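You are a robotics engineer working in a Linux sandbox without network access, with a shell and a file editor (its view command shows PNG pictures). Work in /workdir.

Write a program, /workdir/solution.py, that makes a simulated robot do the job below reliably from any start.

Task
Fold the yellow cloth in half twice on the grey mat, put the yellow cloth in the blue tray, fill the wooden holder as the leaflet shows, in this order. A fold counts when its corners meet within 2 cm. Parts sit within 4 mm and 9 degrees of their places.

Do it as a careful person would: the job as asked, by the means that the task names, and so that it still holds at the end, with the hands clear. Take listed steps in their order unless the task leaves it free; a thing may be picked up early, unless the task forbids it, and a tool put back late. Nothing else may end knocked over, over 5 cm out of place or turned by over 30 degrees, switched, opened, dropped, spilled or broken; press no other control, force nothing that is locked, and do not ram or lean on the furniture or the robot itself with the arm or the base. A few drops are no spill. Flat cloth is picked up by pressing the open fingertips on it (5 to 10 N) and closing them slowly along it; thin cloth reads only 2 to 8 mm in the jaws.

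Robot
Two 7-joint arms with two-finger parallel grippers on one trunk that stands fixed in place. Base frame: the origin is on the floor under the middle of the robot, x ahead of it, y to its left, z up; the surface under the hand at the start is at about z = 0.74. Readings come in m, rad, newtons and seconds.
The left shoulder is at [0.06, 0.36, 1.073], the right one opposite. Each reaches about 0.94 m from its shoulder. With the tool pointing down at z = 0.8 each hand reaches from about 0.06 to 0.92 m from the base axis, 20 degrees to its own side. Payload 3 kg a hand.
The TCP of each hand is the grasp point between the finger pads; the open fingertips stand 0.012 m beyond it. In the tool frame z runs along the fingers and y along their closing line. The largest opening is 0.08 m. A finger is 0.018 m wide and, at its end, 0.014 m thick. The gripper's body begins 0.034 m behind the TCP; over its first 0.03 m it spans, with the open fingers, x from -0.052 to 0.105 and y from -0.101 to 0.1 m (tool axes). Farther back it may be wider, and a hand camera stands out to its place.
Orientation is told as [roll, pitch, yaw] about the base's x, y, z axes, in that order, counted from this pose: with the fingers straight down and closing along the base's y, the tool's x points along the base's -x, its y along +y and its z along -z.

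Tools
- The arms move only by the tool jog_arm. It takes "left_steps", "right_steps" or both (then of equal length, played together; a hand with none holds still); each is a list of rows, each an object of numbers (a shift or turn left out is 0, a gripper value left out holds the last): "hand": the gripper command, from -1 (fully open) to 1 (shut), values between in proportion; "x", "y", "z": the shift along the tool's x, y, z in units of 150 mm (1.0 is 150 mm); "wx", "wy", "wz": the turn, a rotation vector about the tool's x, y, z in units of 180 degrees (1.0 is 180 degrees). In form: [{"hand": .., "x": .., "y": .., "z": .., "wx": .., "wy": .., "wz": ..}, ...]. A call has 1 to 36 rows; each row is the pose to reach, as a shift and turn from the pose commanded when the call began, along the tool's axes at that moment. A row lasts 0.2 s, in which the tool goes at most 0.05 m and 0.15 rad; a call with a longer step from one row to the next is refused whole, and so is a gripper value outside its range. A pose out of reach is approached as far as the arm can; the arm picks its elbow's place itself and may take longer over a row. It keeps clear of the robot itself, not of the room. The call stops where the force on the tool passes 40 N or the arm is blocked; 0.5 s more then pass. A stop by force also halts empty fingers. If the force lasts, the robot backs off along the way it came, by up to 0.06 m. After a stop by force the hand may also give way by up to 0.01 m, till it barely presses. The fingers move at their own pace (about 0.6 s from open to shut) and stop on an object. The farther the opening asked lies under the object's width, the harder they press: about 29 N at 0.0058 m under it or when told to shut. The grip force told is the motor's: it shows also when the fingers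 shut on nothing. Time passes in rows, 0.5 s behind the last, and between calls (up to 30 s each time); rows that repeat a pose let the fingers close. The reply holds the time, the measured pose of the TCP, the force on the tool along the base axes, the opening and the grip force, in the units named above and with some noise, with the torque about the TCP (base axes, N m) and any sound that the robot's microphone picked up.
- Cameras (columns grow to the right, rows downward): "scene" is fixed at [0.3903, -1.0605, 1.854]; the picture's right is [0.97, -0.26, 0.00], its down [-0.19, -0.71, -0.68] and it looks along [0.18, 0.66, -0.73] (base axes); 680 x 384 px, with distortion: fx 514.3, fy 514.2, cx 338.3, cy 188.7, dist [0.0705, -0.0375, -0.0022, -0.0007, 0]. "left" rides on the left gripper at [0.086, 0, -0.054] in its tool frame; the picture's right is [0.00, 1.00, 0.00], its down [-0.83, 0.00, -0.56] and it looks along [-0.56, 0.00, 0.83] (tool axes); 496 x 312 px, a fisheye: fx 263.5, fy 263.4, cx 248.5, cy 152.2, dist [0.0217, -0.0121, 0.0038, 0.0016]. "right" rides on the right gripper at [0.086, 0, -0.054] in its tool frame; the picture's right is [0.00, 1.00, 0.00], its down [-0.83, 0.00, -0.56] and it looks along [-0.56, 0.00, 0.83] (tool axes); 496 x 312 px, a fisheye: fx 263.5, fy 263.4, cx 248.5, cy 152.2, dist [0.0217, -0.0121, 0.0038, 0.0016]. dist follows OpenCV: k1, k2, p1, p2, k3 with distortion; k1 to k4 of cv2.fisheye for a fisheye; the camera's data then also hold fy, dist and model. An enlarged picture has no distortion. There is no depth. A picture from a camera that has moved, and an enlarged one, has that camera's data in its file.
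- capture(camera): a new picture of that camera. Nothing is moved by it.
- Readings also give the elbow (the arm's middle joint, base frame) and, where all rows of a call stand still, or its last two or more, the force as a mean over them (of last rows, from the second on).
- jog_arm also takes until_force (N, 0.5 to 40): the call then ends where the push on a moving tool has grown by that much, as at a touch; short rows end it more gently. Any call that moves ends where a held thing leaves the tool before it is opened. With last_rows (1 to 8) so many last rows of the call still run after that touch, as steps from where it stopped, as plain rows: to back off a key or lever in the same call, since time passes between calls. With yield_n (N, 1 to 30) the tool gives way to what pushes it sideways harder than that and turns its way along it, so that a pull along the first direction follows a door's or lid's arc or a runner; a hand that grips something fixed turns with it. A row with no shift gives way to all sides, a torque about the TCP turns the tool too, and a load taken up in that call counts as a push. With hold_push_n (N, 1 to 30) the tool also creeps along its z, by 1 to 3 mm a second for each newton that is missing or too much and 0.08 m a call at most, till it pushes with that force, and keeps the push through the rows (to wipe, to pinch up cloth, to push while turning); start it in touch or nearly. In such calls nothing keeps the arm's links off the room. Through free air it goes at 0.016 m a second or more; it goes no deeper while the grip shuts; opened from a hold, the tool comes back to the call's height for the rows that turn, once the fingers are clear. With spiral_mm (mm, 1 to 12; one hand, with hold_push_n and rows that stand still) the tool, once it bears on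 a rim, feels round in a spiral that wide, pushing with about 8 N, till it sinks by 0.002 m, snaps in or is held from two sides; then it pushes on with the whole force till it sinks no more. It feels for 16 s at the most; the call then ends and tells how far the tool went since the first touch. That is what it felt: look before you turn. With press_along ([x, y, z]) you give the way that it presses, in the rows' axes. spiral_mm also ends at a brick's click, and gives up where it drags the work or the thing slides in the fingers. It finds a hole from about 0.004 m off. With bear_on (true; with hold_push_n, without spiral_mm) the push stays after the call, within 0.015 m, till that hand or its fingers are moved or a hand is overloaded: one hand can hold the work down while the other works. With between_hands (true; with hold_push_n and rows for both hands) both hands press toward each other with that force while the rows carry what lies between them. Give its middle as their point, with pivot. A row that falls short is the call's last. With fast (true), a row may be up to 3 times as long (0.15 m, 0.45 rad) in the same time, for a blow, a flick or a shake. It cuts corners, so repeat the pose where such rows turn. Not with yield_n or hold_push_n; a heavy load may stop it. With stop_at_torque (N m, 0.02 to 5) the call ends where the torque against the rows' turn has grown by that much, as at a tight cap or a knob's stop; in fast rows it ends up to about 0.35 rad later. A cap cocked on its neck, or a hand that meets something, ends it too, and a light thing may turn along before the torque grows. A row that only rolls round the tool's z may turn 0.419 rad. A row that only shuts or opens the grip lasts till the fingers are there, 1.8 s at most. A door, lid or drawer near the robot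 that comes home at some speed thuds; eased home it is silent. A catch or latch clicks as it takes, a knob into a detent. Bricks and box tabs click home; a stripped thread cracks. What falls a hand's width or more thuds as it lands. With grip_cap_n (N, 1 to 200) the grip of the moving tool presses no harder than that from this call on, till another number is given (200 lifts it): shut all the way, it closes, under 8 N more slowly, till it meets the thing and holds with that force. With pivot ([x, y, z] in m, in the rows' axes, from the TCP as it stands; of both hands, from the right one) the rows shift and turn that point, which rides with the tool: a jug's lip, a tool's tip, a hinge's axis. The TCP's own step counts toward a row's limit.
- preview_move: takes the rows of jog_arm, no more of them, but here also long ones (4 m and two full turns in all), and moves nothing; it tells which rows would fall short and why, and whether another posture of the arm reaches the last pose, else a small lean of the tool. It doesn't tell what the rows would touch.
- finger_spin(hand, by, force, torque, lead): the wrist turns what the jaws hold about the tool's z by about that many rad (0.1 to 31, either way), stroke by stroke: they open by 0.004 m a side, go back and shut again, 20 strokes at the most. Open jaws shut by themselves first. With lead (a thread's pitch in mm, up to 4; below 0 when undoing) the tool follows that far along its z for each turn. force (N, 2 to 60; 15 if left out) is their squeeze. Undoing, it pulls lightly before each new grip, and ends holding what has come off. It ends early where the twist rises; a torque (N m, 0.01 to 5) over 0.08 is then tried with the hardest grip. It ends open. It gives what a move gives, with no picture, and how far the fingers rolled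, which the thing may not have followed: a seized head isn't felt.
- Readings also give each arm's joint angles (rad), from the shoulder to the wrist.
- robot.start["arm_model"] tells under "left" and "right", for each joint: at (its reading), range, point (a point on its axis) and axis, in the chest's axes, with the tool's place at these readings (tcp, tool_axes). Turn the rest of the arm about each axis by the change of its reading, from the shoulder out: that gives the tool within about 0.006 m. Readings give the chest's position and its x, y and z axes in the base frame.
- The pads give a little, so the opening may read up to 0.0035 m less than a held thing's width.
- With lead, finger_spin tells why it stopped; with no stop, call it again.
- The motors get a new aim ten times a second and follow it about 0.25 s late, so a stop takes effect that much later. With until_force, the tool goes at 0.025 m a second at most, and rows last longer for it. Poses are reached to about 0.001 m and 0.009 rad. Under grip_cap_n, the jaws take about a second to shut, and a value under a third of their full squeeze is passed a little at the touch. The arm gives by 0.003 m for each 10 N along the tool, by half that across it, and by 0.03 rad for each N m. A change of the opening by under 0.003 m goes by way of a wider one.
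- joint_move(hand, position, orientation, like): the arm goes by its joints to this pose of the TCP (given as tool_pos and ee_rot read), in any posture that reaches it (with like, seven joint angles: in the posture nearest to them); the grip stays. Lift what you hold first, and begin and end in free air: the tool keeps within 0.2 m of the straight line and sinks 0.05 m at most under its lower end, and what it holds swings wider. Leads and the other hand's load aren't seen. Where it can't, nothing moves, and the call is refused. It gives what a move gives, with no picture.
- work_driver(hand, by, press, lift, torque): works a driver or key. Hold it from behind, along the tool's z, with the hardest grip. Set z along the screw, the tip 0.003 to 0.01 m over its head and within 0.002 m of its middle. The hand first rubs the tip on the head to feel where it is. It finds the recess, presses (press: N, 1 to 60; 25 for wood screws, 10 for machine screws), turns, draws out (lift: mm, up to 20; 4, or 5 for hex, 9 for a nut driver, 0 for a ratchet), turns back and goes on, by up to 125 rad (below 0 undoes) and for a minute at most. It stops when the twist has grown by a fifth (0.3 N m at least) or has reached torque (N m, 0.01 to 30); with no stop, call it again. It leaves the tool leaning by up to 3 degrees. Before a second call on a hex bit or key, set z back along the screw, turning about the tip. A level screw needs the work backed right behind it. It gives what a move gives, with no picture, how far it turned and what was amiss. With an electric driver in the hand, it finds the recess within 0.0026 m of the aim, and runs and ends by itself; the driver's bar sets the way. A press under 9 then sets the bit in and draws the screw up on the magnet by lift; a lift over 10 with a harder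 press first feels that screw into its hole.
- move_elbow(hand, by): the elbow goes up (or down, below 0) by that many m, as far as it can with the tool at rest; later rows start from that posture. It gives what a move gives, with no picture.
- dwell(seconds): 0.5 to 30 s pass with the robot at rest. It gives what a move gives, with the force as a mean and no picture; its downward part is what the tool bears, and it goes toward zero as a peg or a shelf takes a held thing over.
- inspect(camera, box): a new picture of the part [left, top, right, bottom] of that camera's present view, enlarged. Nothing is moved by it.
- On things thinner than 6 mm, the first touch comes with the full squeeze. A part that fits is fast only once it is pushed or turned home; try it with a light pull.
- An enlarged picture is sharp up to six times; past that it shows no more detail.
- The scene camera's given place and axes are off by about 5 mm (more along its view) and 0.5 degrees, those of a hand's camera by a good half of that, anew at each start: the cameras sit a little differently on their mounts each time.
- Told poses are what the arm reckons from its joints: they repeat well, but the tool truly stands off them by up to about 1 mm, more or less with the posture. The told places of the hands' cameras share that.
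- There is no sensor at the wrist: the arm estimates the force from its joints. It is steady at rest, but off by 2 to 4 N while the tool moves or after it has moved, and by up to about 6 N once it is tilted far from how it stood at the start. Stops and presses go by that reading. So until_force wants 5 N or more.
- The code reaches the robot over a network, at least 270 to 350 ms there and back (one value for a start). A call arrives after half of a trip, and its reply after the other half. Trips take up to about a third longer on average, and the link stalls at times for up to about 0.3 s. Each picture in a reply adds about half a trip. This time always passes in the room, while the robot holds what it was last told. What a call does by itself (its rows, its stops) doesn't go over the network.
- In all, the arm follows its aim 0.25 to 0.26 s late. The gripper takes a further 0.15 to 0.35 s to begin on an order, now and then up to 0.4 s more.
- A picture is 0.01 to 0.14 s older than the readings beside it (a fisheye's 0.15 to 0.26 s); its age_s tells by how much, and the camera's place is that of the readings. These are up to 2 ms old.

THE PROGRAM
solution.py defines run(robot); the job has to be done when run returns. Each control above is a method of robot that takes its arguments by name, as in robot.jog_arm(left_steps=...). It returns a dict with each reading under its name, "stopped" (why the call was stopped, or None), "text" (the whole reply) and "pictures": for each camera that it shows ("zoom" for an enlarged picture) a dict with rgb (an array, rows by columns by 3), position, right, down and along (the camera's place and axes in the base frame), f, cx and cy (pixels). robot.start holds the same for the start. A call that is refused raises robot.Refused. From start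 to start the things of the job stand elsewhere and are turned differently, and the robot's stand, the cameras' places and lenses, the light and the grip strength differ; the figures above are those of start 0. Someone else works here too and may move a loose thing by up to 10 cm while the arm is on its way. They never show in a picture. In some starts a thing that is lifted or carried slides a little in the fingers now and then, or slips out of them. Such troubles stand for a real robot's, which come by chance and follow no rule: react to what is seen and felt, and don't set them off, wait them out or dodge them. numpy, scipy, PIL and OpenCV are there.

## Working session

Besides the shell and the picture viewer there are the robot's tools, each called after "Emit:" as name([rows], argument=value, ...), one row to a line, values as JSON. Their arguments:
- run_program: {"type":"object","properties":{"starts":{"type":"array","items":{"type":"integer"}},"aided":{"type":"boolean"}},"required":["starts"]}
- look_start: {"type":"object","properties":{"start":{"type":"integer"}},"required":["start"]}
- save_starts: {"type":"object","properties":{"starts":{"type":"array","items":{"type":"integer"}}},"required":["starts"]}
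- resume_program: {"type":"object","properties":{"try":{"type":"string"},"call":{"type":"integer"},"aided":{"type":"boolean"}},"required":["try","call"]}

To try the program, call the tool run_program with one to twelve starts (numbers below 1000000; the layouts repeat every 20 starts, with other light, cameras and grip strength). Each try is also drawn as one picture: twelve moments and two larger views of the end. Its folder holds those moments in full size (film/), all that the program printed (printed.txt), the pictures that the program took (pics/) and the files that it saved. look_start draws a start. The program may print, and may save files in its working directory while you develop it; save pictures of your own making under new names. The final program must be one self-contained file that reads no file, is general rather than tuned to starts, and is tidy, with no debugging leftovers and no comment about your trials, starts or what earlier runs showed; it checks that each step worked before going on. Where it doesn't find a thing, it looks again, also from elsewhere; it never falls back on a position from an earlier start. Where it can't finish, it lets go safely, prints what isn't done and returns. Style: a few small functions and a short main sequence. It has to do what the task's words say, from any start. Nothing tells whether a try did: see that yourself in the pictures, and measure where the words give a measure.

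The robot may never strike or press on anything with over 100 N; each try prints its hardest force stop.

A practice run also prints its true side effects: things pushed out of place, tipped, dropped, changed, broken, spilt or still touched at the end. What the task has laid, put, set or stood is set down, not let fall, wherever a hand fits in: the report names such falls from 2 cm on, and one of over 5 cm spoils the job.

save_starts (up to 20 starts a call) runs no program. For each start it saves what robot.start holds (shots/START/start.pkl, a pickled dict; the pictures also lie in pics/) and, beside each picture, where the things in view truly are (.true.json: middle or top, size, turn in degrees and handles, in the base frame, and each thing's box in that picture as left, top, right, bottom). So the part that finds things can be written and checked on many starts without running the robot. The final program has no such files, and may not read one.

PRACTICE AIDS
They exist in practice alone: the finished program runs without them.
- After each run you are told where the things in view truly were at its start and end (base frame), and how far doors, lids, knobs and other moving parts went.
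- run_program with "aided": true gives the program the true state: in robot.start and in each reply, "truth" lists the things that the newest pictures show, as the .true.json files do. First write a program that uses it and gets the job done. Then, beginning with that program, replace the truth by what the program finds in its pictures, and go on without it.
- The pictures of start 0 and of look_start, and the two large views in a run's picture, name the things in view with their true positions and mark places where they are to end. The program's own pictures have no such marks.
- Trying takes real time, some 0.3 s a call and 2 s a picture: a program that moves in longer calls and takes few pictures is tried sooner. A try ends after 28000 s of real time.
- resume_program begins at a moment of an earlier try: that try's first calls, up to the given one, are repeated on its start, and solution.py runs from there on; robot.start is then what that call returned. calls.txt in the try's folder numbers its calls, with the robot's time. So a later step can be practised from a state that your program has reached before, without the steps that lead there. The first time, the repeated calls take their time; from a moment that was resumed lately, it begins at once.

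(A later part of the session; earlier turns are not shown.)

```bash
cd /workdir && cat src/c_cell.py src/dbg.py; cat ed.py
```

```text
# ---------------------------------------------------------------- the robot and its surroundings

class Cell:
    """The robot, its last readings and what is known of the things before it."""

    def __init__(self, robot):
        self.robot, self.now = robot, robot.dwell(seconds=0.5)
        self.opening = {hand: self.now[hand + "_width"] for hand in HANDS}
        self.mounts = {hand: self.measure_mount(hand) for hand in HANDS}
        self.parts = make_parts()
        self.holder = make_box("wooden holder", "wood", 0.11, 0.19, 360)
        self.tray = make_box("blue tray", "blue", 0.213, 0.213, 90)
        self.leaflet = make_leaflet()
        self.things = self.parts + [self.holder, self.tray, self.leaflet]
        self.front = self.right_end = self.lane = None
        self.cloth, self.folds, self.history = np.zeros((0, 2)), 0, []

    def pose(self, hand):
        axes = Rotation.from_euler("xyz", self.now[hand + "_ee_rot"]).as_matrix() @ FINGERS_DOWN
        return hand_pose(hand, np.array(self.now[hand + "_tool_pos"]), axes, self.opening[hand])

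    def width(self, hand):
        return self.now[hand + "_width"]

    def measure_mount(self, hand):
        """A hand camera's told place and axes on the tool, its offset, and its colour cast on the gripper's white body."""
        picture, pose = self.robot.capture(camera=hand)["pictures"][hand], self.pose(hand)
        tool = tool_axes(pose)
        told = (picture["position"] - pose[:3]) @ tool, np.array([picture[k] for k in ("right", "down", "along")]) @ tool
        white = np.median(picture["rgb"][-8:], (0, 1))
        return [*told, np.zeros(3), white / white.mean()]

    def look(self, hand):
        view = View(self.robot.capture(camera=hand)["pictures"][hand], self.width(hand), self.mounts[hand])
        keep(self, hand, view)  #dbg
        return view

    def move(self, paths, step=0.04, **options):
        """Takes one hand or both through their poses. Tells whether they got to the last one."""
        tracks = rows_along({hand: [self.pose(hand), *path] for hand, path in paths.items()}, step)
        while len(next(iter(tracks.values()))):
            count = min(int(np.argmax(np.append(abs(track[:36, 3] - track[0, 3]) > 150, True))) for track in tracks.values())
            goal = {hand: track[count - 1] for hand, track in tracks.items()}
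            before = self.now  #dbg
            self.now = self.robot.jog_arm(**{hand + "_steps": self.rows(hand, track[:count])
                                             for hand, track in tracks.items()}, **options)
            tracks = {hand: track[count:] for hand, track in tracks.items()}
            joints_log(self, before, options)  #dbg
            if self.now["stopped"]:
                if "as was asked" not in self.now["stopped"]: log(self, "STOP", self.now["stopped"][:90], options, [(before[h + "_joint angles"], self.now[h + "_joint angles"], before[h + "_tool_pos"], self.now[h + "_tool_pos"], before[h + "_ft_force"], self.now[h + "_ft_force"]) for h in goal])  #dbg
                return False
            if not options and not self.is_at(goal, 0.004):
                log(self, "LAG", [np.round(p - self.pose(h), 3)[:6].tolist() for h, p in goal.items()], [l for l in self.now["text"].split("\n") if "row" in l or "short" in l], goal, [self.now[h + "_joint angles"] for h in goal])  #dbg
                self.now = self.robot.dwell(seconds=0.5)
                if not self.is_at(goal, 0.012):
                    log(self, "SHORT", [np.round(p - self.pose(h), 3)[:6].tolist() for h, p in goal.items()])  #dbg
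                    return False
        return True

    def is_at(self, goal, slack):
        return all(norm((self.pose(hand) - pose)[:6] * vec(1, 1, 1, [0.002] * 3)) < slack for hand, pose in goal.items())

    def rows(self, hand, track):
        start, rows = self.pose(hand), []
        axes = tool_axes(start)
        for pose in track:
            turn = Rotation.from_matrix(axes.T @ tool_axes(pose)).as_rotvec() / np.pi
            values = vec((pose - start)[:3] @ axes / 0.15, turn, np.clip(1 - pose[6] / 0.04, -1, 1))
            rows.append(dict(zip(("x", "y", "z", "wx", "wy", "wz", "hand"), values.tolist())))
        self.opening[hand] = track[-1, 6]
        return rows

    def unwind(self, *hands):
        """Untwists an arm that is up in free air, if it has wound itself up."""
        for hand in hands:
            joints = self.now[hand + "_joint angles"]
            if abs(joints[2]) > 1.7 or abs(joints[4]) > 1.8:
                log(self, "UNWIND", hand, joints)  #dbg
                self.now = self.robot.joint_move(hand=hand, position=self.now[hand + "_tool_pos"], orientation=self.now[hand + "_ee_rot"],
                                                 like=[0, 0, 0, joints[3], 0, abs(joints[5]), joints[4] + joints[6]])
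                log(self, "UNWOUND", self.now[hand + "_joint angles"])  #dbg

    def must_move(self, paths, step=0.04):
        if not self.move(paths, step):
            raise Trouble("a hand did not get to where it was sent")

    def obstacles(self, *but):
        return np.vstack([placed(thing.bulk, thing.place) for thing in self.things
                          if thing.place is not None and thing not in but] + [np.zeros((1, 3))])

    def route(self, hand, goal, height, load=None):
        """Up, across and down to a pose, at the first height from the given one on at which the way is free."""
        start, points = self.pose(hand), self.obstacles(load and load[0])
        if load:
            points = np.vstack([points, np.c_[self.cloth, np.full(len(self.cloth), MAT + 0.05)]])
        for z in np.append(np.arange(max(height, goal[2]), 1.08, 0.02), max(1.08, goal[2])):
            ends = [stretched(hand, moved(start, z=max(z, start[2]))), moved(goal, z=z)]
            if all(clearance(pose, points, load and load[1]) > 0.01 for pose in np.linspace(*ends, 16)[1:]):
                break
        return ends + [goal]

    def go(self, hand, goal, height=MAT + 0.14, load=None):
        self.must_move({hand: self.route(hand, goal, height, load)})


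def rows_along(paths, step):
    """Cuts paths of equal length into rows that the arms can do, all hands in time with each other."""
    tracks = {hand: [] for hand in paths}
    for leg in range(1, len(next(iter(paths.values())))):
        changes = [path[leg] - path[leg - 1] for path in paths.values()]
        count = max(max(norm(c[:3]) / step, norm(c[3:6]) / 7, abs(c[6]) / max(2 * step, 0.005)) for c in changes)
        for hand, path in paths.items():
            tracks[hand].extend(np.linspace(path[leg - 1], path[leg], int(np.ceil(count - 0.01).clip(1)) + 1)[1:])
    return {hand: np.array(track) for hand, track in tracks.items()}


def clearance(pose, points, load=None):
    """The least distance from the gripper, and from what it carries (points in tool axes), to the given points."""
    half = pose[6] / 2
    boxes = [((-0.010, half, -0.010), (0.010, half + 0.015, TIPS)), ((-0.012, half, -0.034), (0.012, half + 0.027, -0.010)),
             ((-0.034, 0, -0.2), (0.034, 0.101, -0.034)), ((-0.052, 0, -0.2), (0.105, 0.05, -0.034))]
    if load is not None:
        boxes.append((load.min(0), load.max(0)))
    local = (points[norm(points[:, :2] - pose[:2]) < 0.25] - pose[:3]) @ tool_axes(pose)
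    local[:, 1] = abs(local[:, 1])
    return min(norm(local - local.clip(low, high)).min(initial=0.1) for low, high in boxes)


def lowest_point(pose):
    """The height of the lowest corner of the gripper's body."""
    return pose[2] + (grid([-0.052, 0.105], [-0.1, 0.1], [-0.034]) @ tool_axes(pose)[2]).min()


def stretched(hand, pose, least=0.0):
    """The pose, with as much lean away from the shoulder, or toward it, as the arm needs to get there."""
    outward = unit(pose[:2] - shoulder(hand)[:2]) * np.sign(arm_length(hand, pose) - 0.5)
    trials = [pose + vec(0, 0, 0, 0, outward * lean, 0) for lean in range(0, 23, 2)]
    least = 0.33 if pose[2] > 0.9 else least
    return next((trial for trial in trials if least < arm_length(hand, trial) < 0.706), trials[-1])


def travel(cell, goals, height):
    """Takes hands to poses in free air and untwists the arms, also on the way if need be. Tells whether they got there."""
    for _ in range(2):
        arrived = cell.move({hand: cell.route(hand, stretched(hand, goal), height) for hand, goal in goals.items()})
        cell.unwind(*goals)
        if arrived:
            break
    return arrived


def park(cell, *hands):
    if not travel(cell, {hand: vec(0.42, 0.48 * SIDE[hand], 1.05, 0, 0, 0, 0.08) for hand in hands}, 1.05):
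        raise Trouble("a hand did not get out of the way")


def high_views(cell, x, left_y, right_y):
    """A picture of the mat by each hand, from high up."""
    travel(cell, {hand: vec(x, y, 1.1, 0, -15, 0, 0.08) for hand, y in zip(HANDS, (left_y, right_y))}, 1.1)
    return [cell.look(hand) for hand in HANDS]


def survey_views(cell, shift=0.0):
    x = min(cell.front + 0.18, 0.67) + shift / 2
    return high_views(cell, x, 0.4 + shift, -0.1 + shift) + high_views(cell, x, 0.12 + shift, -0.42 + shift)


def mat_edge(views, axis, span, other):
    """Where along x (axis 0) or y (axis 1) the picture steps from dark up to the grey of the mat."""
    marks = np.arange(*span, 0.002)
    points = grid(marks, np.linspace(*other, 60), [MAT])[:, [axis, 1 - axis, 2]].reshape(len(marks), 60, 3)
    total = weight = 0
    for view in views:
        light, clear = view.at("light", points), view.at("clear", points)
        shown = clear[4:] * clear[:-4]
        total += (shown * np.tanh(3 * (light[4:] - light[:-4])) * view.at("grey", points[4:])).sum(1)
        weight += shown.sum(1)
    steps = total / (weight + 10)
    return marks[np.flatnonzero(steps > 0.7 * steps.max()).max() + 1]


def find(cell, thing, views, middle=None, span=(0.13, 0.13), least=0.28):
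    """Looks for a thing around its last place, standing or lying, and notes where it is."""
    middle = thing.place[:2] if middle is None else middle
    place, mark = search(views, thing, middle, span)
    if thing in cell.parts and mark < (0.65 if thing.period else 0.4):
        for spin in (0, 90) if thing.period else [0]:
            lying, lying_mark = search(views, thing, middle, span, 90, spin)
            if lying_mark - 0.08 > mark:
                place, mark = lying, lying_mark - 0.08
    seen(cell, thing, place, mark)  #dbg
    if mark >= least:
        thing.place = place
    return mark >= least


def survey(cell):
    """Measures the cameras' offsets, the mat's edges and where everything stands."""
    views = high_views(cell, 0.52, 0.3, -0.1)
    for hand, view in zip(HANDS, views):
        cell.mounts[hand][2] = mount_offset(view)
        view.eye += view.tool @ cell.mounts[hand][2]
    cell.front = mat_edge(views, 0, (0.3, 0.72), (-0.3, 0.55))
    views = survey_views(cell)
    cell.right_end = mat_edge(views, 1, (-0.8, -0.3), (cell.front + 0.02, cell.front + 0.25))
    log(cell, "edges", cell.front, cell.right_end, [cell.mounts[hand][2] for hand in HANDS])  #dbg
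    find_all(cell, cell.things, views)
    cell.cloth = cloth_outline(cell, views)
    return True


def find_all(cell, things, views=None):
    """Searches the whole mat for these things, and again from elsewhere for those that don't show."""
    regions = {cell.tray: ((0.27, 0.35), (0.3, 0.35)), cell.leaflet: ((0.5, -0.25), (0.16, 0.3))}
    for shift in (0.0, 0.07, -0.07):
        views = views if views and not shift else survey_views(cell, shift)
        missing = []
        for thing in things:
            middle, span = regions.get(thing, ((0.22, -0.2), (0.22, 0.45)))
            if not find(cell, thing, views, vec(middle) + (cell.front, 0), span):
                missing.append(thing)
        if not missing:
            return
        things = missing
    raise Trouble(f"the {things[0].name} is nowhere to be seen")


def notice_changes(cell, view, *but):
    """Follows loose things that should show in a picture at their places and don't."""
    for thing in cell.parts + [cell.holder, cell.tray]:
        if thing not in but and not thing.seated and view.at("clear", placed(thing.bulk, thing.place)).mean() > 0.7:
            if likeness([view], thing, thing.place[None], 0.006)[0] < 0.25:
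                find(cell, thing, [view], least=0.45)


def look_at(cell, hand, spot, yaw, z=MAT + 0.145):
    """A picture of a spot from close above, from about the side that the yaw gives."""
    points = cell.obstacles()
    trials = [(abs(turn) + 400 * back + 600 * up, wrap(yaw + turn, easy_yaw(hand, spot)), back, up)
              for turn in range(-180, 180, 20) for back in (0, 0.04, 0.08, 0.14) for up in (0, 0.05, 0.15)]
    for _, yaw, back, up in sorted(trials):
        pose = stretched(hand, vec(spot - 0.01 * way(yaw) - back * unit(spot - shoulder(hand)[:2]), z + up, yaw, 0, 0, 0.08))
        if within_reach(hand, pose) and clearance(pose, points) > 0.02:
            cell.go(hand, pose)
            return cell.look(hand)
    raise Trouble("there is no place to look from")


import pickle, time
np.set_printoptions(precision=4, suppress=True, linewidth=250)
_T = {}; _N = [0]
def truth(cell, name):
    for t in cell.now.get("truth", []): _T[t["name"]] = t
    return {k: v for k, v in _T.get(name, {}).items() if k not in ("name", "box", "size")}
def log(cell, *a):
    with open("log.txt", "a") as f: print(f"[{cell.now['t']:.0f} v{_N[0]-1}]", *a, file=f)
def seen(cell, thing, place, mark):
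    t = truth(cell, thing.name)
    log(cell, "seen", thing.name, place[:6], round(float(mark), 2), "err", np.round((place[:2] - t["centre"][:2]) * 1e3, 1) if t else "")
def keep(cell, hand, view):
    with open("views.pkl", "ab") as f: pickle.dump((view.lens, view.opening, cell.mounts[hand], cell.now["t"], cell.now.get("truth")), f)
    _N[0] += 1
VAR = {}
def cloth_truth(cell):
    t = truth(cell, "yellow cloth")
    if "own_corners" not in t: return ""
    c = np.array(t["own_corners"]); o = np.round((c - (0, 0, MAT)) * 1e3).astype(int)
    d = np.sort([norm(c[i] - c[j]) * 1e3 for i in range(4) for j in range(i)]).round()
    return f"| {' '.join('%d,%d,%d' % tuple(p) for p in o)} top {(t['top_z'] - MAT) * 1e3:.0f} open {t['lies_open']} d {d[0]:.0f} {d[1]:.0f} {d[5]:.0f}"
_P = []
def peek(cell, centre=None, size=0.2, label=""):
    if "scene" not in _T: _T["scene"] = cell.robot.capture(camera="scene")["pictures"]["scene"]
    s = _T["scene"]; c = vec(truth(cell, "yellow cloth")["centre"] if centre is None else centre)
    l = np.array([s[k] for k in ("right", "down", "along")]) @ (c - s["position"]); u, v, h = s["cx"] + s["f"] * l[0] / l[2], s["cy"] + s["f"] * l[1] / l[2], s["f"] * size / l[2]
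    im = cell.robot.inspect(camera="scene", box=[int(u - h), int(v - h * .8), int(u + h), int(v + h * .8)])["pictures"]["zoom"]["rgb"]
    show(im, label)
def show(im, label=""):
    h, w = im.shape[:2]; k = min(w, int(h * 1.25)); im = cv2.resize(np.ascontiguousarray(im[:, (w - k) // 2:(w + k) // 2, ::-1]), (300, 240), interpolation=cv2.INTER_AREA)
    cv2.putText(im, label, (2, 14), 0, .5, (0, 0, 255), 1); _P.append(im); p = _P + [im * 0] * (-len(_P) % 4)
    cv2.imwrite("peek.png", np.vstack([np.hstack(p[i:i + 4]) for i in range(0, len(p), 4)]))
def top(cell, hand="left", label="top"):
    v = cell.look(hand); t = truth(cell, "yellow cloth"); m = vec(t["centre"]); h = max(.11, abs(np.array(t["own_corners"]) - m)[:, :2].max() + .02)
    show(cv2.remap(v.lens["rgb"], v.pixels(grid(m[0] + np.linspace(h, -h, 240), m[1] + np.linspace(h, -h, 300) * 1.25, [MAT + .004]).reshape(240, 300, 3)).astype(np.float32), None, 1), label)
    return v
def joints_log(cell, before, options):
    with open("joints.txt", "a") as f: print(f"{before['t']:.1f} {cell.now['t']:.1f}", list(options), *[f"{h[0]} {cell.now[h + '_tool_pos']} {cell.now[h + '_joint angles']} {cell.now[h + '_ft_force']}" for h in HANDS], (cell.now["stopped"] or "")[:60], file=f)
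def sub(f,a,b):
    f='/workdir/src/'+{'a':'a_base','b':'b_view','c':'c_cell','d':'d_parts','e':'e_cloth','f':'f_main'}.get(f,f)+'.py'
    s=open(f).read(); assert s.count(a)==1,(f,a,s.count(a)); open(f,'w').write(s.replace(a,b))
def fun(f,name,new):
    """replace a top-level function"""
    import re
    f='/workdir/src/'+{'a':'a_base','b':'b_view','c':'c_cell','d':'d_parts','e':'e_cloth','f':'f_main'}.get(f,f)+'.py'
    s=open(f).read(); m=re.search(r'^def '+name+r'\(.*?(?=\n\n\n|\n*\Z)',s,re.S|re.M); assert m,name
    open(f,'w').write(s[:m.start()]+new.strip('\n')+s[m.end():] if new.strip() else s[:m.start()]+s[m.end()+3:])
```

```bash
cd /workdir && sed -n 1,290p src/e_cloth.py
```

```text
# ---------------------------------------------------------------- the cloth

CLOTH = 0.292
STRIP = 0.148
TOUCH = MAT + TIPS
OVERHANG = 0.012


def cloth_outline(cell, views, z=MAT + 0.002):
    """Points about 2 mm apart round the largest yellow patch on the mat, anticlockwise."""
    xs, ys = cell.front + np.arange(-0.06, 0.56, 0.0015), np.arange(-0.4, 0.75, 0.0015)
    points = grid(xs, ys, [z]).reshape(len(xs), len(ys), 3)
    total = weight = 0
    for view in views:
        view.cover(placed(cell.parts[0].bulk * 1.2, cell.parts[0].place))
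        pixels = view.pixels(points)
        shown = view.read("clear", pixels) / norm(points - view.eye) ** 4
        total, weight = total + shown * view.read("yellow", pixels), weight + shown
    patches = cv2.findContours(np.uint8(total > weight / 2), cv2.RETR_EXTERNAL, cv2.CHAIN_APPROX_NONE)[0]
    if not patches or max(map(cv2.contourArea, patches)) < 700:
        raise Trouble("the cloth does not show")
    columns, rows = max(patches, key=cv2.contourArea)[:, 0].T
    return np.c_[xs[rows], ys[columns]]


def area(outline):
    return cv2.contourArea(np.float32(outline))


def loose_ends(cell):
    """Two pointed ends on a crumpled cloth's near side, by hand, and the ways from them into the cloth; or None."""
    outline = cell.cloth
    before, after = (unit(np.roll(outline, k, 0) - outline) for k in (14, -14))
    pointed = np.minimum(wrap(bearing(after) - bearing(-before)), 85)
    inward = unit(before + after + unit(outline.mean(0) - outline))
    aside, choices = 50 if area(outline) > 0.045 else 77, []
    for turn in (0, 25, -25, 50, -50):
        picks = [np.argmax(outline @ way(180 + turn - aside * SIDE[hand]) + 0.0006 * pointed) for hand in HANDS]
        left, right = outline[picks]
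        facing = wrap(bearing(left - right) - 90)
        if 0.135 < norm(left - right) < 0.33 and abs(facing) < 60 and all(
                end[0] > cell.front and norm(end - shoulder(hand)[:2]) < 0.82 for hand, end in zip(HANDS, (left, right))):
            choices.append((max(((left - outline) @ way(facing)).max(), 0.04) + 0.0005 * abs(turn), picks))
    return [dict(zip(HANDS, points[min(choices)[1]])) for points in (outline, inward)] if choices else None


def near_corners(outline):
    """The near left and near right corners of an outline that is about square."""
    ahead, left = way(wrap(cv2.minAreaRect(np.float32(outline))[2], 0, 90) + vec(0, 90))
    return outline[(outline @ np.transpose([left - ahead, -left - ahead])).argmax(0)]


def long_axis(outline):
    """The middle of a rectangular outline, and the bearing of its longer sides."""
    corners = cv2.boxPoints(cv2.minAreaRect(np.float32(outline)))
    return corners.mean(0), wrap(bearing(max(np.diff(corners, axis=0), key=norm)), -45, 180)


def is_neat(outline, length, slack):
    """Whether an outline is a rectangle of this length, and half as wide as the cloth."""
    sides = np.sort(cv2.minAreaRect(np.float32(outline))[1])
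    return (abs(sides - (CLOTH / 2 + 0.005, length + 0.011)).max() < slack
            and area(outline) > (0.94 - 5 * slack) * sides.prod())


def lies_open(cell, slack):
    """Whether most of the cloth lies open, with a whole edge straight on the near side."""
    hem = np.linspace(*near_corners(cell.cloth), 20)
    return (abs(norm(hem[0] - hem[-1]) - CLOTH) < slack and cKDTree(cell.cloth).query(hem)[0].max() < 0.6 * slack
            and area(cell.cloth) > 0.06 - 0.2 * slack and not cell.folds)


def standby(cell, hand, y):
    """A pose for a hand to wait in while the other works at y."""
    return vec(max(cell.front + 0.08, 0.55), SIDE[hand] * max(SIDE[hand] * y + 0.3, 0.2), 1.02, -90 * SIDE[hand], 0, 0, 0.08)


def look_at_cloth(cell):
    """Takes the cloth's outline from above, following it if it isn't where it was."""
    for _ in range(3):
        near, y = cell.cloth[:, 0].min(), (cell.cloth[:, 1].min() + cell.cloth[:, 1].max()) / 2
        travel(cell, {"left": vec(min(near + 0.07, 0.68), y, 1.02, 0, -15, 0, 0.08), "right": standby(cell, "right", y)}, 0.95)
        view = cell.look("left")
        notice_changes(cell, view)
        try:
            cell.cloth = cloth_outline(cell, [view])
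        except Trouble:
            cell.cloth = cloth_outline(cell, survey_views(cell))
        log(cell, "LOOK", np.round(cv2.minAreaRect(np.float32(cell.cloth))[1], 3), round(cv2.contourArea(np.float32(cell.cloth)), 4), cloth_truth(cell))  #dbg
        if cell.cloth[:, 0].min() > near - 0.035 and abs(cell.cloth[:, 1].mean() - y) < 0.06:
            return


def clear_lane(cell):
    """Picks a strip of the mat between tray and holder to work on, and stands aside the parts that crowd it."""
    lanes = np.arange(-0.15, 0.141, 0.005)
    boxes = cell.obstacles(cell.leaflet, *cell.parts)
    room = abs(boxes[(boxes[:, 0] < cell.front + 0.28) & (boxes[:, 2] > MAT), 1] - lanes[:, None]).min(1, initial=0.17)
    cell.lane = lanes[np.argmax(room + 0.1 * lanes)]
    limit = min(cell.lane - CLOTH / 2, cell.cloth[:, 1].min() + 0.01) - 0.135
    part = max(cell.parts, key=lambda part: placed(part.bulk, part.place)[:, 1].max())
    if placed(part.bulk, part.place)[:, 1].max() < limit:
        return True
    park(cell, "left")
    locate(cell, part, False)
    return make_room(cell, part, left_limit=limit - 0.02)


def shut_hands(cell):
    return [hand for hand in HANDS if cell.opening[hand] < 0.005]


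def has_cloth(cell, least=0.0008):
    return all(cell.width(hand) > least for hand in shut_hands(cell))


def check_grip(cell):
    if not has_cloth(cell):
        raise Trouble("the cloth is not in the fingers")


def jaw_yaw(hand, inward):
    """The yaw at which the jaws close along a way."""
    return wrap(bearing(inward) - 90, -75 * SIDE[hand], 180)


def first_yellow(view, edge, inward):
    """Where the cloth begins, going inward, near where it is thought to."""
    spots = edge + grid(*[np.arange(-0.04, 0.04, 0.001)] * 2) @ way(bearing(inward) + vec(0, 90))
    yellow = [view.at("yellow", np.c_[spots + inward * a, np.full(len(spots), MAT + 0.002)]) for a in (0, 0.003, 0.006)]
    spots = spots[np.min(yellow, 0) > 0.45]
    if len(spots) < 50 or (spots[0] - edge) @ inward < -0.038:
        raise Trouble("the cloth is not where it was")
    return spots[:8].mean(0)


def press_down(cell, poses, depth=0.0015):
    """Lowers the fingertips at these poses till they touch the cloth, and then a little more."""
    cell.move({hand: [moved(pose, up=-0.01)] for hand, pose in poses.items()}, 0.003, until_force=6)
    cell.move({hand: [moved(cell.pose(hand), up=-depth)] for hand in poses})


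def pinch(cell, spots, inward, lean=0):
    """Presses the open fingertips on either side of each spot, shuts the outer one on the inner, and lifts."""
    yaws = {hand: jaw_yaw(hand, inward) for hand in spots}
    poses = {hand: stretched(hand, vec(spot, TOUCH, yaws[hand], 0.9 * inward + lean * way(yaws[hand]), 0.044))
             for hand, spot in spots.items()}
    cell.must_move({hand: [moved(pose, up=0.05)] * 3 + [moved(pose, up=0.02)] for hand, pose in poses.items()}, 0.025)
    press_down(cell, poses)
    poses = {hand: moved(pose, z=cell.pose(hand)[2]) for hand, pose in poses.items()}
    cell.move({hand: [pose] * 3 + [moved(pose, 0.022 * inward, opening=0)] * 3 for hand, pose in poses.items()},
              0.0025, hold_push_n=7)
    if cell.now["stopped"]:
        raise Trouble("the pinch was stopped")
    cell.move({hand: [moved(cell.pose(hand), up=0.04)] for hand in spots}, 0.01)
    log(cell, "PINCH", [cell.width(hand) for hand in spots], cloth_truth(cell))  #dbg


def check_pinch(cell):
    """Puts the cloth back if a hand has missed it. Once it is taken up, its folds count no more."""
    if not has_cloth(cell):
        cell.move({hand: [moved(cell.pose(hand), up=-0.025)] for hand in shut_hands(cell)}, 0.01)
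        release(cell)
        raise Trouble("the pinch missed the cloth")
    cell.folds = 0


def release(cell):
    """Opens the jaws and lifts them off the cloth."""
    poses = {hand: moved(cell.pose(hand), up=0.003, opening=0.04) for hand in shut_hands(cell)}
    cell.move({hand: [pose] * 3 + [moved(pose, up=0.035)] for hand, pose in poses.items()}, 0.006)


def astride(cell, span):
    """The y of the left and of the right hand, a span apart across the lane."""
    return cell.lane + span * vec(0.5, -0.5)


def abreast(cell, span, x, z, lean=5):
    """Poses of the shut hands, a span apart across the lane, at a distance from the table's edge and a height."""
    return {hand: stretched(hand, vec(cell.front + x, cell.lane + SIDE[hand] * span / 2, z, -90 * SIDE[hand], 0, -lean * SIDE[hand], 0))
            for hand in shut_hands(cell)}


def hold_out(cell, *where):
    """Brings the hands that hold the cloth abreast, with the wrists farther apart if the arms would meet."""
    if not cell.move({hand: [pose] for hand, pose in abreast(cell, *where).items()}, 0.025):
        check_grip(cell)
        cell.move({hand: [vec(cell.pose(hand)[:5], pose[5:]), pose] for hand, pose in abreast(cell, *where, 12).items()}, 0.025)
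    check_grip(cell)


def pull_taut(cell, span, widest):
    """Lets the cloth hang and moves the hands apart, a little at a time, till it pulls on them. Gives their span."""
    hold_out(cell, span - 0.005, 0.14, 1.09)
    pulls = []
    for span in np.append(np.arange(span, widest - 0.002, 0.005), widest):
        hold_out(cell, span, 0.14, 1.09)
        pulls.append(cell.now["right_ft_force"][1] - cell.now["left_ft_force"][1])
        log(cell, "pull", round(span, 3), np.round([cell.now[hand + "_ft_force"][1] for hand in HANDS], 1), [cell.width(hand) for hand in HANDS])  #dbg
        if pulls[-1] > min(pulls) + 7:
            return span - 0.005
    return span


def draw_onto_mat(cell, span, *passage):
    """Draws the hanging cloth over the table's edge, by way of these points (x, z), till its hem lies on the mat."""
    hands, z = shut_hands(cell), 0.915
    for point in (-0.025, max(cell.pose(hands[0])[2], 1.08)), *passage:
        hold_out(cell, span, *point)
    for _ in range(10):
        hold_out(cell, span, 0.19, z)
        cell.cloth = cloth_outline(cell, [cell.look(hand) for hand in hands])
        short = cell.front + 0.012 - cell.cloth[:, 0].min()
        log(cell, "drawn", short, cloth_truth(cell))  #dbg
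        if short < 0:
            break
        z += 0.007 + 0.6 * short


def lay_out(cell):
    """Lets the held cloth hang, pulls it taut if both hands have it, and lays it out on the mat."""
    hands, span = shut_hands(cell), 0
    if len(hands) == 2:
        span = pull_taut(cell, np.clip(norm((cell.pose("left") - cell.pose("right"))[:2]) - 0.012, 0.125, 0.25), 0.268)
    else:
        idle = HANDS[hands[0] == "left"]
        cell.go(idle, standby(cell, idle, cell.lane))
        hold_out(cell, span, 0.12, 1.16)
    log(cell, "span", span, cloth_truth(cell))  #dbg
    draw_onto_mat(cell, span, (-0.03, 0.79), (0.08, 0.79), (0.19, 0.8))
    reach, points = min(cell.cloth[:, 0].min() + 0.275, cell.front + 0.305, 0.84), cell.obstacles()
    while reach > cell.front + 0.22 and min(clearance(moved(pose, opening=0.04), points) for pose in
                                            abreast(cell, span, reach - cell.front, TOUCH + 0.015).values()) < 0.006:
        reach -= 0.01
    hold_out(cell, span, reach - cell.front, TOUCH + 0.018)
    release(cell)
    cell.cloth = grid([cell.front, reach], [cell.lane])


def spread(cell):
    """Takes the cloth by two near ends and lays it out; by turns with all layers there and with the top one alone."""
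    ends, ways = loose_ends(cell)
    inward, left = way(bearing(ends["left"] - ends["right"]) - vec(90, 0))
    deeper = 0.017 if cell.folds or cell.history.count(spread) % 4 == 0 else -0.007
    above = {hand: stretched(hand, vec(end, TOUCH + 0.07, jaw_yaw(hand, inward), -7 * left * SIDE[hand], 0.08))
             for hand, end in ends.items()}
    hands, spots = HANDS, {}
    for height, inset in ((0.9, 0.023), (MAT, 0.03)):
        cell.must_move({hand: cell.route(hand, above[hand], height) for hand in hands})
        for hand in hands:
            spots[hand] = first_yellow(cell.look(hand), ends[hand], ways[hand]) + inset * ways[hand] + deeper * inward
        span = (spots["left"] - spots["right"]) @ left
        spots.update({hand: spots[hand] + max(0, 0.112 - span) / len(hands) * left * SIDE[hand] for hand in hands})
        pinch(cell, {hand: spots[hand] for hand in hands}, inward, np.interp(span, (0.112, 0.135), (6, 3)))
        hands = [hand for hand in HANDS if cell.width(hand) < 0.0012]
        if not hands:
            break
    check_pinch(cell)
    lay_out(cell)


def gather(cell):
    """Takes the cloth up by one hand, wherever it lies, and lays it out."""
    spots = np.vstack([cell.cloth[::4] * (1 - k) + cell.cloth.mean(0) * k for k in np.arange(0.1, 1, 0.1)])
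    depths = np.array([cv2.pointPolygonTest(np.float32(cell.cloth), tuple(spot), True) for spot in spots])
    room = np.minimum(cKDTree(cell.obstacles(cell.tray)[:, :2]).query(spots)[0] - 0.04, spots[:, 0] - cell.front - 0.02)
    spot = spots[np.argmax(np.minimum(depths, room).clip(max=0.02) - 0.05 * (spots[:, 0] + abs(spots[:, 1] - spots[:, 1].mean())))]
    cell.go("left", stretched("left", vec(spot, TOUCH + 0.09, -90, 0, 0, 0.044)), 0.9)
    pinch(cell, {"left": spot}, way(0))
    check_pinch(cell)
    cell.move({"left": [stretched("left", moved(cell.pose("left"), z=1.0))]}, 0.025)
    lay_out(cell)


def sweep(cell):
    """Holds the cloth down at one side and sweeps the other flat with the fingertips; the sides by turns."""
    still, moving = HANDS[::-1] if cell.history[-2:] == [sweep] * 2 else HANDS
    hem = near_corners(cell.cloth)
    facing, points = bearing(hem[0] - hem[1]) - 90, cell.obstacles()

    def pose(hand, across):
        spot = hem[HANDS.index(still)] + 0.069 * way(facing) + across * way(facing + 90 * SIDE[moving])
        return stretched(hand, vec(spot, TOUCH + 0.0022, facing - 90 * SIDE[hand], 0, 0, 0.08))

    starts = {still: pose(still, 0.02), moving: pose(moving, 0.145)}
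    ends = [pose(moving, across) for across in np.arange(0.145, CLOTH + 0.012, 0.005)]
    end = ends[np.argmax([clearance(end, points) < 0.005 for end in ends[1:]] + [True])]
    cell.must_move({hand: cell.route(hand, moved(start, up=0.04), 0.9) + [moved(start, up=0.012)] for hand, start in starts.items()})
    press_down(cell, {still: starts[still]}, 0.0037)
```

```bash
cd /workdir && sed -n 290,560p src/e_cloth.py
```

```text
    press_down(cell, {still: starts[still]}, 0.0037)
    cell.move({moving: [starts[moving]] * 2 + [end, moved(end, up=0.04)]}, 0.008)
    log(cell, "swept", round(norm(end[:2] - starts[still][:2]) + .02, 3), cell.now[still + "_ft_force"])  #dbg
    cell.move({hand: [moved(cell.pose(hand), z=TOUCH + 0.06)] for hand in HANDS}, 0.015)


def hem_corners(outline, width):
    """The two near corners, left and right, as they would lie if their tips lay flat."""
    tips = np.array([outline[np.argmax(outline @ (-1, SIDE[hand]))] for hand in HANDS])
    corners = []
    for hand, tip in zip(HANDS, tips):
        ways = way(bearing(tips[0] - tips[1]) - vec(90, 90 + 90 * SIDE[hand]))
        offsets = (outline - tip) @ ways.T
        sides = [offsets[(abs(offsets[:, 1 - k] - 0.032) < 0.012) & (abs(offsets[:, k]) < 0.019), k] for k in (0, 1)]
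        if min(map(len, sides)) < 4:
            raise Trouble("a corner of the cloth does not lie flat")
        corners.append(tip + [np.median(side) for side in sides] @ ways)
    if abs(norm(corners[0] - corners[1]) - width) > 0.018 + 0.04 * width:
        raise Trouble("the cloth's hem does not lie straight")
    return np.array(corners)


def pressing(hem):
    """Poses of both shut hands on the cloth, a little behind the corners of its hem."""
    facing, half = bearing(hem[0] - hem[1]) - 90, max(norm(hem[0] - hem[1]) / 2 - 0.015, 0.054)
    ahead, left = way(facing + vec(0, 90))
    return {hand: stretched(hand, vec(hem.mean(0) + 0.04 * ahead + half * left * side, TOUCH, facing - 90 * side, -4 * left * side, 0), 0.34)
            for hand, side in SIDE.items()}


def hover(cell, poses):
    """Takes the cloth's outline from close above these poses."""
    cell.must_move({hand: cell.route(hand, moved(pose, up=0.06), MAT) + [moved(pose, up=0.06)] for hand, pose in poses.items()}, 0.025)
    cell.cloth = cloth_outline(cell, [cell.look(hand) for hand in poses])


def slide(cell, push, first, *later):
    """Presses on the flat cloth, slides it along through these poses of the hands and takes its new outline."""
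    cell.must_move({hand: cell.route(hand, moved(pose, up=0.04), MAT) + [moved(pose, up=0.018)] for hand, pose in first.items()})
    press_down(cell, first)
    cell.move({hand: [cell.pose(hand)] * 3 + [moved(poses[hand], z=cell.pose(hand)[2]) for poses in later + later[-1:]]
               for hand in first}, 0.004, hold_push_n=push)
    log(cell, "pressed", [round(cell.pose(hand)[2] - TOUCH, 4) for hand in first], cell.now["left_joint angles"])  #dbg
    hover(cell, later[-1])
    log(cell, "slid", round(cell.cloth[:, 0].min() - cell.front, 4), cloth_truth(cell))  #dbg


def jut_out(cell, width):
    """Slides the cloth into the lane, till its hem juts over the table's edge. Gives the hem's corners."""
    hover(cell, pressing(hem_corners(cell.cloth, width)))
    for _ in range(4):
        hem = hem_corners(cell.cloth, width)
        inland = hem[:, 0].min() > cell.front - 0.002
        goal = grid([cell.front + (-OVERHANG if inland else 0.015)], astride(cell, norm(hem[0] - hem[1])))
        slide(cell, 6, pressing(hem), pressing(goal))
        if inland and cKDTree(cell.cloth).query(goal)[0].max() < 0.019:
            return goal
    raise Trouble("the cloth's hem does not come to the table's edge")


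def pad_pose(hold, ahead, z, lean, opening):
    """The pose with the tip of the near pad ahead of a hold (x, y, yaw, facing) and z above the mat."""
    x, y, yaw, facing = hold
    pose = vec((x, y) + ahead * way(facing), MAT + z, yaw, lean * way(facing), opening)
    pose[:3] += tool_axes(pose) @ (0, np.sign(facing - yaw) * opening / 2, -TIPS)
    return pose


def pad_paths(holds, *steps):
    """Paths of the hands through steps (ahead, z, lean, opening) from their holds."""
    return {hand: [stretched(hand, pad_pose(hold, *step)) for step in steps] for hand, hold in holds.items()}


def feel_edge(cell):
    """Finds the table's edge exactly, by a light touch."""
    start, end = (pad_pose((cell.front, 0, -90, 0), x, -0.006, 25, 0.04) for x in (-0.012, 0.02))
    goals = {"left": start, "right": standby(cell, "right", 0)}
    cell.must_move({hand: cell.route(hand, goal, 0.95) for hand, goal in goals.items()})
    cell.move({"left": [end]}, 0.002, until_force=5)
    beyond = 0.02 + cell.pose("left")[0] - end[0]
    log(cell, "edge felt", cell.front, beyond)  #dbg
    cell.move({"left": [start]})
    if -0.006 < beyond < 0.016:
        cell.front += beyond
        return True
    return False


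def scooping(holds, *steps):
    """Paths through steps (ahead, z, opening) at the table's edge, with as much lean as each wrist allows."""
    paths = {}
    for hand, hold in holds.items():
        lean = np.interp(norm(hold[:2] - shoulder(hand)[:2]), (0.37, 0.43), (18, 25))
        paths[hand] = [stretched(hand, pad_pose(hold, ahead, z, lean, opening)) for ahead, z, opening in steps]
    return paths


def hem_tip(cell, hand, y):
    """The x at which the cloth begins near the table's edge, at about this y."""
    spots = grid(cell.front + np.arange(-0.024, 0.005, 0.0005), y + np.linspace(-0.009, 0.009, 7), [MAT])
    return spots[cell.look(hand).at("yellow", spots) > 0.6, 0].min(initial=np.inf)


def scoop(cell, thickness, *tries):
    """Takes a hem that juts out: the near pad rises against it and lifts it, and the far one shuts on that.

    A try tells at which y each hand takes it, and how deep. Where a layer is missed, the hem is put back for the next.
    """
    above = -0.025, 0.03, 0.08
    for ys, push in tries:
        holds = {hand: vec(cell.front - 0.004, y, -90 * SIDE[hand], 0) for hand, y in zip(HANDS, ys)}
        cell.must_move({hand: cell.route(hand, pose, MAT) + [pose] for hand, (pose,) in scooping(holds, above).items()}, 0.025)
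        for hand, hold in holds.items():
            hold[0] = min(hem_tip(cell, hand, hold[1]) + push, cell.front - 0.001)
        cell.must_move(scooping(holds, (-0.027, -0.02, 0.08)), 0.025)
        log(cell, "joints", [cell.now[hand + "_joint angles"][4:6] for hand in holds], [round(h[0] - cell.front, 4) for h in holds.values()], cloth_truth(cell))  #dbg
        cell.must_move(scooping(holds, (-0.006, -0.02, 0.08), (0.0015, 0.005, 0.075), (0.011, 0.021, 0.02), *[(0.011, 0.021, 0)] * 3), 0.0025)
        if all([hem_tip(cell, hand, hold[1]) > cell.front + 0.002 for hand, hold in holds.items()]) and has_cloth(cell, thickness):
            log(cell, "SCOOP", [cell.width(hand) for hand in holds], cloth_truth(cell))  #dbg
            return
        log(cell, "SCOOP", [cell.width(hand) for hand in holds], cloth_truth(cell))  #dbg
        cell.must_move(scooping(holds, (0.008, 0.02, 0.02), (0.004, 0.02, 0.02), (-0.045, 0.01, 0.02), (-0.045, 0.03, 0.08), above), 0.006)
    raise Trouble("the fingers did not get all of the hem")


def lay_hem(cell, holds, x, height):
    """Lays down a hem that is held x from its edge, lets go of it, and strokes and presses it flat with the far finger."""
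    cell.must_move(pad_paths(holds, (x, height + 0.007, 18, 0)), 0.008)
    cell.look(next(iter(holds))); log(cell, "laid", np.round(list(holds.values()), 3)[:, :2].ravel(), cloth_truth(cell))  #dbg
    check_grip(cell)
    cell.must_move(pad_paths(holds, *[(x - 0.022, height + 0.001, 14, 0.024)] * 4), 0.004)
    cell.look(next(iter(holds))); log(cell, "opened", cloth_truth(cell))  #dbg
    cell.must_move(pad_paths(holds, (-0.019, height + 0.005, 0, 0.024)), 0.004)
    cell.move(pad_paths(holds, (-0.019, height - 0.009, 0, 0.024)), 0.002, until_force=5)
    cell.must_move(pad_paths(holds, (-0.019, 0.06, 0, 0.024)), 0.015)


def corner_holds(hem, span):
    """Holds for both hands, a span apart on a hem."""
    left = unit(hem[0] - hem[1])
    return {hand: vec(hem.mean(0) + left * SIDE[hand] * span / 2, bearing(left) - vec(90 + 90 * SIDE[hand], 90)) for hand in HANDS}


def curl_offset(cell, hem):
    """How far to the left of its true middle the hem's middle shows, where one side of the cloth is curled."""
    bulges = [np.ptp(vec(corner[1], cell.cloth[(abs(cell.cloth - corner - (0.07, 0)) < (0.055, 0.045)).all(1), 1])) for corner in hem]
    return np.clip((bulges[1] - bulges[0]) / 0.006, -1, 1) * max(0, CLOTH - 0.003 - norm(hem[0] - hem[1])) / 2


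def fold_over(cell, span, width, height, shift):
    """Draws the hanging cloth onto the mat anew and lays the held hem on the other, its corners shifted by this much."""
    draw_onto_mat(cell, span, (-0.01, 0.955))
    hem = hem_corners(cell.cloth, width)
    if cKDTree(cell.cloth).query(hem)[0].max() > 0.012:
        raise Trouble("a corner of the lower hem is curled")
    cell.cloth, cell.folds = np.vstack([hem, hem + (CLOTH / 2, 0)]), cell.folds + 1
    holds = corner_holds(hem + shift, span)
    cell.must_move(pad_paths(holds, (0.165, 0.12, 0, 0), (0.12, 0.09, 8, 0), (0.06, 0.044, 15, 0)), 0.015)
    lay_hem(cell, holds, 0.015, height)


def fold_once(cell):
    """Takes the open cloth's near corners and folds it in half."""
    hem = jut_out(cell, CLOTH)
    span, offset = min(CLOTH, norm(hem[0] - hem[1])) - 0.037, curl_offset(cell, hem)
    scoop(cell, 0.0009, (astride(cell, span), 0.007), (astride(cell, span - 0.014), 0.009))
    span = pull_taut(cell, cell.pose("left")[1] - cell.pose("right")[1], CLOTH - 0.018)
    fold_over(cell, span, CLOTH, 0.004, (0, offset - 0.002))


def fold_again(cell):
    """Takes the near end of the once folded cloth and folds it in half."""
    hem = jut_out(cell, STRIP)
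    span = np.clip(norm(hem[0] - hem[1]) - 0.027, 0.11, 0.124)
    scoop(cell, 0.0018, *((astride(cell, span) + 0.0015, push) for push in (0.007, 0.009)))
    hold_out(cell, span + 0.006, 0.15, 1.08)
    bulge = [(0.006, 0), (0, 0)]  # the first fold stands up in a loop, so its end looks nearer than it is
    fold_over(cell, span + 0.006, STRIP, 0.008, bulge)


def turn_strip(cell, goal=0):
    """Turns the once folded cloth on the mat to a bearing; at 0 it lies along the lane, its fold on the left."""
    middle, along = long_axis(cell.cloth)
    inland = cell.front + 0.17, cell.lane
    stages = (middle, along), (inland, along), (inland, goal)
    slide(cell, 8, *({"left": vec(spot, TOUCH, yaw - 90, 0, 0, 0.08)} for spot, yaw in stages))


def unfold(cell):
    """Turns the once folded cloth back till its open side is near, and takes it up by its top layer."""
    turn_strip(cell, -90)
    look_at_cloth(cell)
    (spread if loose_ends(cell) else gather)(cell)


def point_out(cell):
    """Turns and slides the packet till its loose corners point over the table's edge. Gives their y."""
    for _ in range(5):
        corners = cv2.boxPoints(cv2.minAreaRect(np.float32(cell.cloth)))
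        middle, tip = corners.mean(0), cell.cloth[cell.cloth[:, 0] < cell.cloth[:, 0].min() + 0.02]
        facing, short = bearing(middle - corners[np.argmax(corners @ way(200))]), tip[:, 0].min() - cell.front + 0.0185
        if abs(facing) < 14 and abs(short) < 0.004:
            return (tip[:, 1].min() + tip[:, 1].max()) / 2
        start = vec(middle - 0.025 * way(facing), TOUCH, facing, 0, 0, 0.07)
        end = moved(start, (-short, 0)) if abs(facing) < 14 else vec(cell.front + 0.06, middle[1], TOUCH, 0, 0, 0, 0.07)
        slide(cell, 8, {"left": start}, {"left": end})
    raise Trouble("the folded cloth does not come to the table's edge")


def stow(cell):
    """Takes the packet by its four corners and lays it in the tray, along the diagonal that is in easiest reach."""
    y = point_out(cell)
    scoop(cell, 0.0032, ([y], 0.015), ([y], 0.017))
    holds = {"left": vec(cell.front - OVERHANG, y, -90, 0)}
    cell.must_move(pad_paths(holds, (0.04, 0.06, 25, 0), (0.09, 0.13, 25, 0), (0.15, 0.185, 20, 0), (0.17, 0.245, 15, 0)), 0.015)
    steps = (0.2, 0.245, 15, 0), (0.2, 0.19, 22, 0), (0.165, 0.16, 25, 0), (0.095, 0.095, 25, 0), (0.06, 0.05, 22, 0)
    for _ in range(3):
        tray = cell.tray.place
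        choices = [vec(tray[:2] - 0.095 * way(facing), facing - 90, facing) for facing in wrap(tray[3] + 45, 45, 90) + vec(0, 90)]
        holds = {"left": min(choices, key=lambda hold: max(arm_length("left", pad_pose(hold, *step)) for step in steps))}
        cell.move(pad_paths(holds, steps[0]), 0.02)
        notice_changes(cell, cell.look("left"))
        if norm((cell.tray.place - tray)[:2]) < 0.01:
            break
    check_grip(cell)
    cell.move(pad_paths(holds, *steps), 0.014)
    cell.cloth = grid([-0.1, 0.1], [0]) + cell.tray.place[:2]
    lay_hem(cell, holds, 0.028, 0.012)


def lies_in_tray(cell, slack):
    """Looks from straight above whether the cloth lies neatly folded within the tray's walls."""
    cell.go("left", stretched("left", vec(cell.cloth.mean(0) - (0.01, 0.03), 1.01, -90, 0, 15, 0.08)))
    view = cell.look("left")
    find(cell, cell.tray, [view], span=(0.03, 0.03))
    outline = cloth_outline(cell, [view], MAT + 0.01)
    log(cell, "LOOK", np.round(cv2.minAreaRect(np.float32(outline))[1], 3), round(cv2.contourArea(np.float32(outline)), 4), cloth_truth(cell))  #dbg
    inside = abs((outline - cell.tray.place[:2]) @ way(cell.tray.place[3] + vec(0, 90)).T).max() < 0.112
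    return inside and is_neat(outline, CLOTH / 2, slack)


def next_step(cell, slack):
    """What the cloth on the mat needs next. A fold that isn't neat, or a step that keeps failing, means starting over."""
    lengthwise = cell.folds == 1 and abs(long_axis(cell.cloth)[1]) < 20
    if cell.folds == 2 and is_neat(cell.cloth, CLOTH / 2, slack):
        steps = [stow]
    elif cell.folds == 1 and is_neat(cell.cloth, CLOTH, slack):
        steps = [fold_again if lengthwise else turn_strip]
    elif lies_open(cell, 0.02) and spread not in cell.history[-1:]:
        steps = [fold_once]
    else:
        steps = [sweep] * bool(lies_open(cell, 0.1) and spread in cell.history[-2:])
    steps += [unfold] if lengthwise else [spread] * bool(loose_ends(cell))
    return next((step for step in steps if cell.history[1:][-3:] != [step] * 3), gather)


def work_cloth(cell):
    """Looks at the cloth and does what it needs next. Tells whether it lies folded in the tray."""
    look_at_cloth(cell)
    slack = 0.011 + 0.0005 * len(cell.history)
    in_tray = norm(cell.cloth.mean(0) - cell.tray.place[:2]) < 0.13
    if in_tray and cell.folds == 2 and lies_in_tray(cell, slack):
        return True
    if not clear_lane(cell):
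        return False
    cell.history.append(gather if in_tray else next_step(cell, slack))
    log(cell, "STEP", cell.history[-1].__name__)  #dbg
    cell.history[-1](cell)
    return False
```

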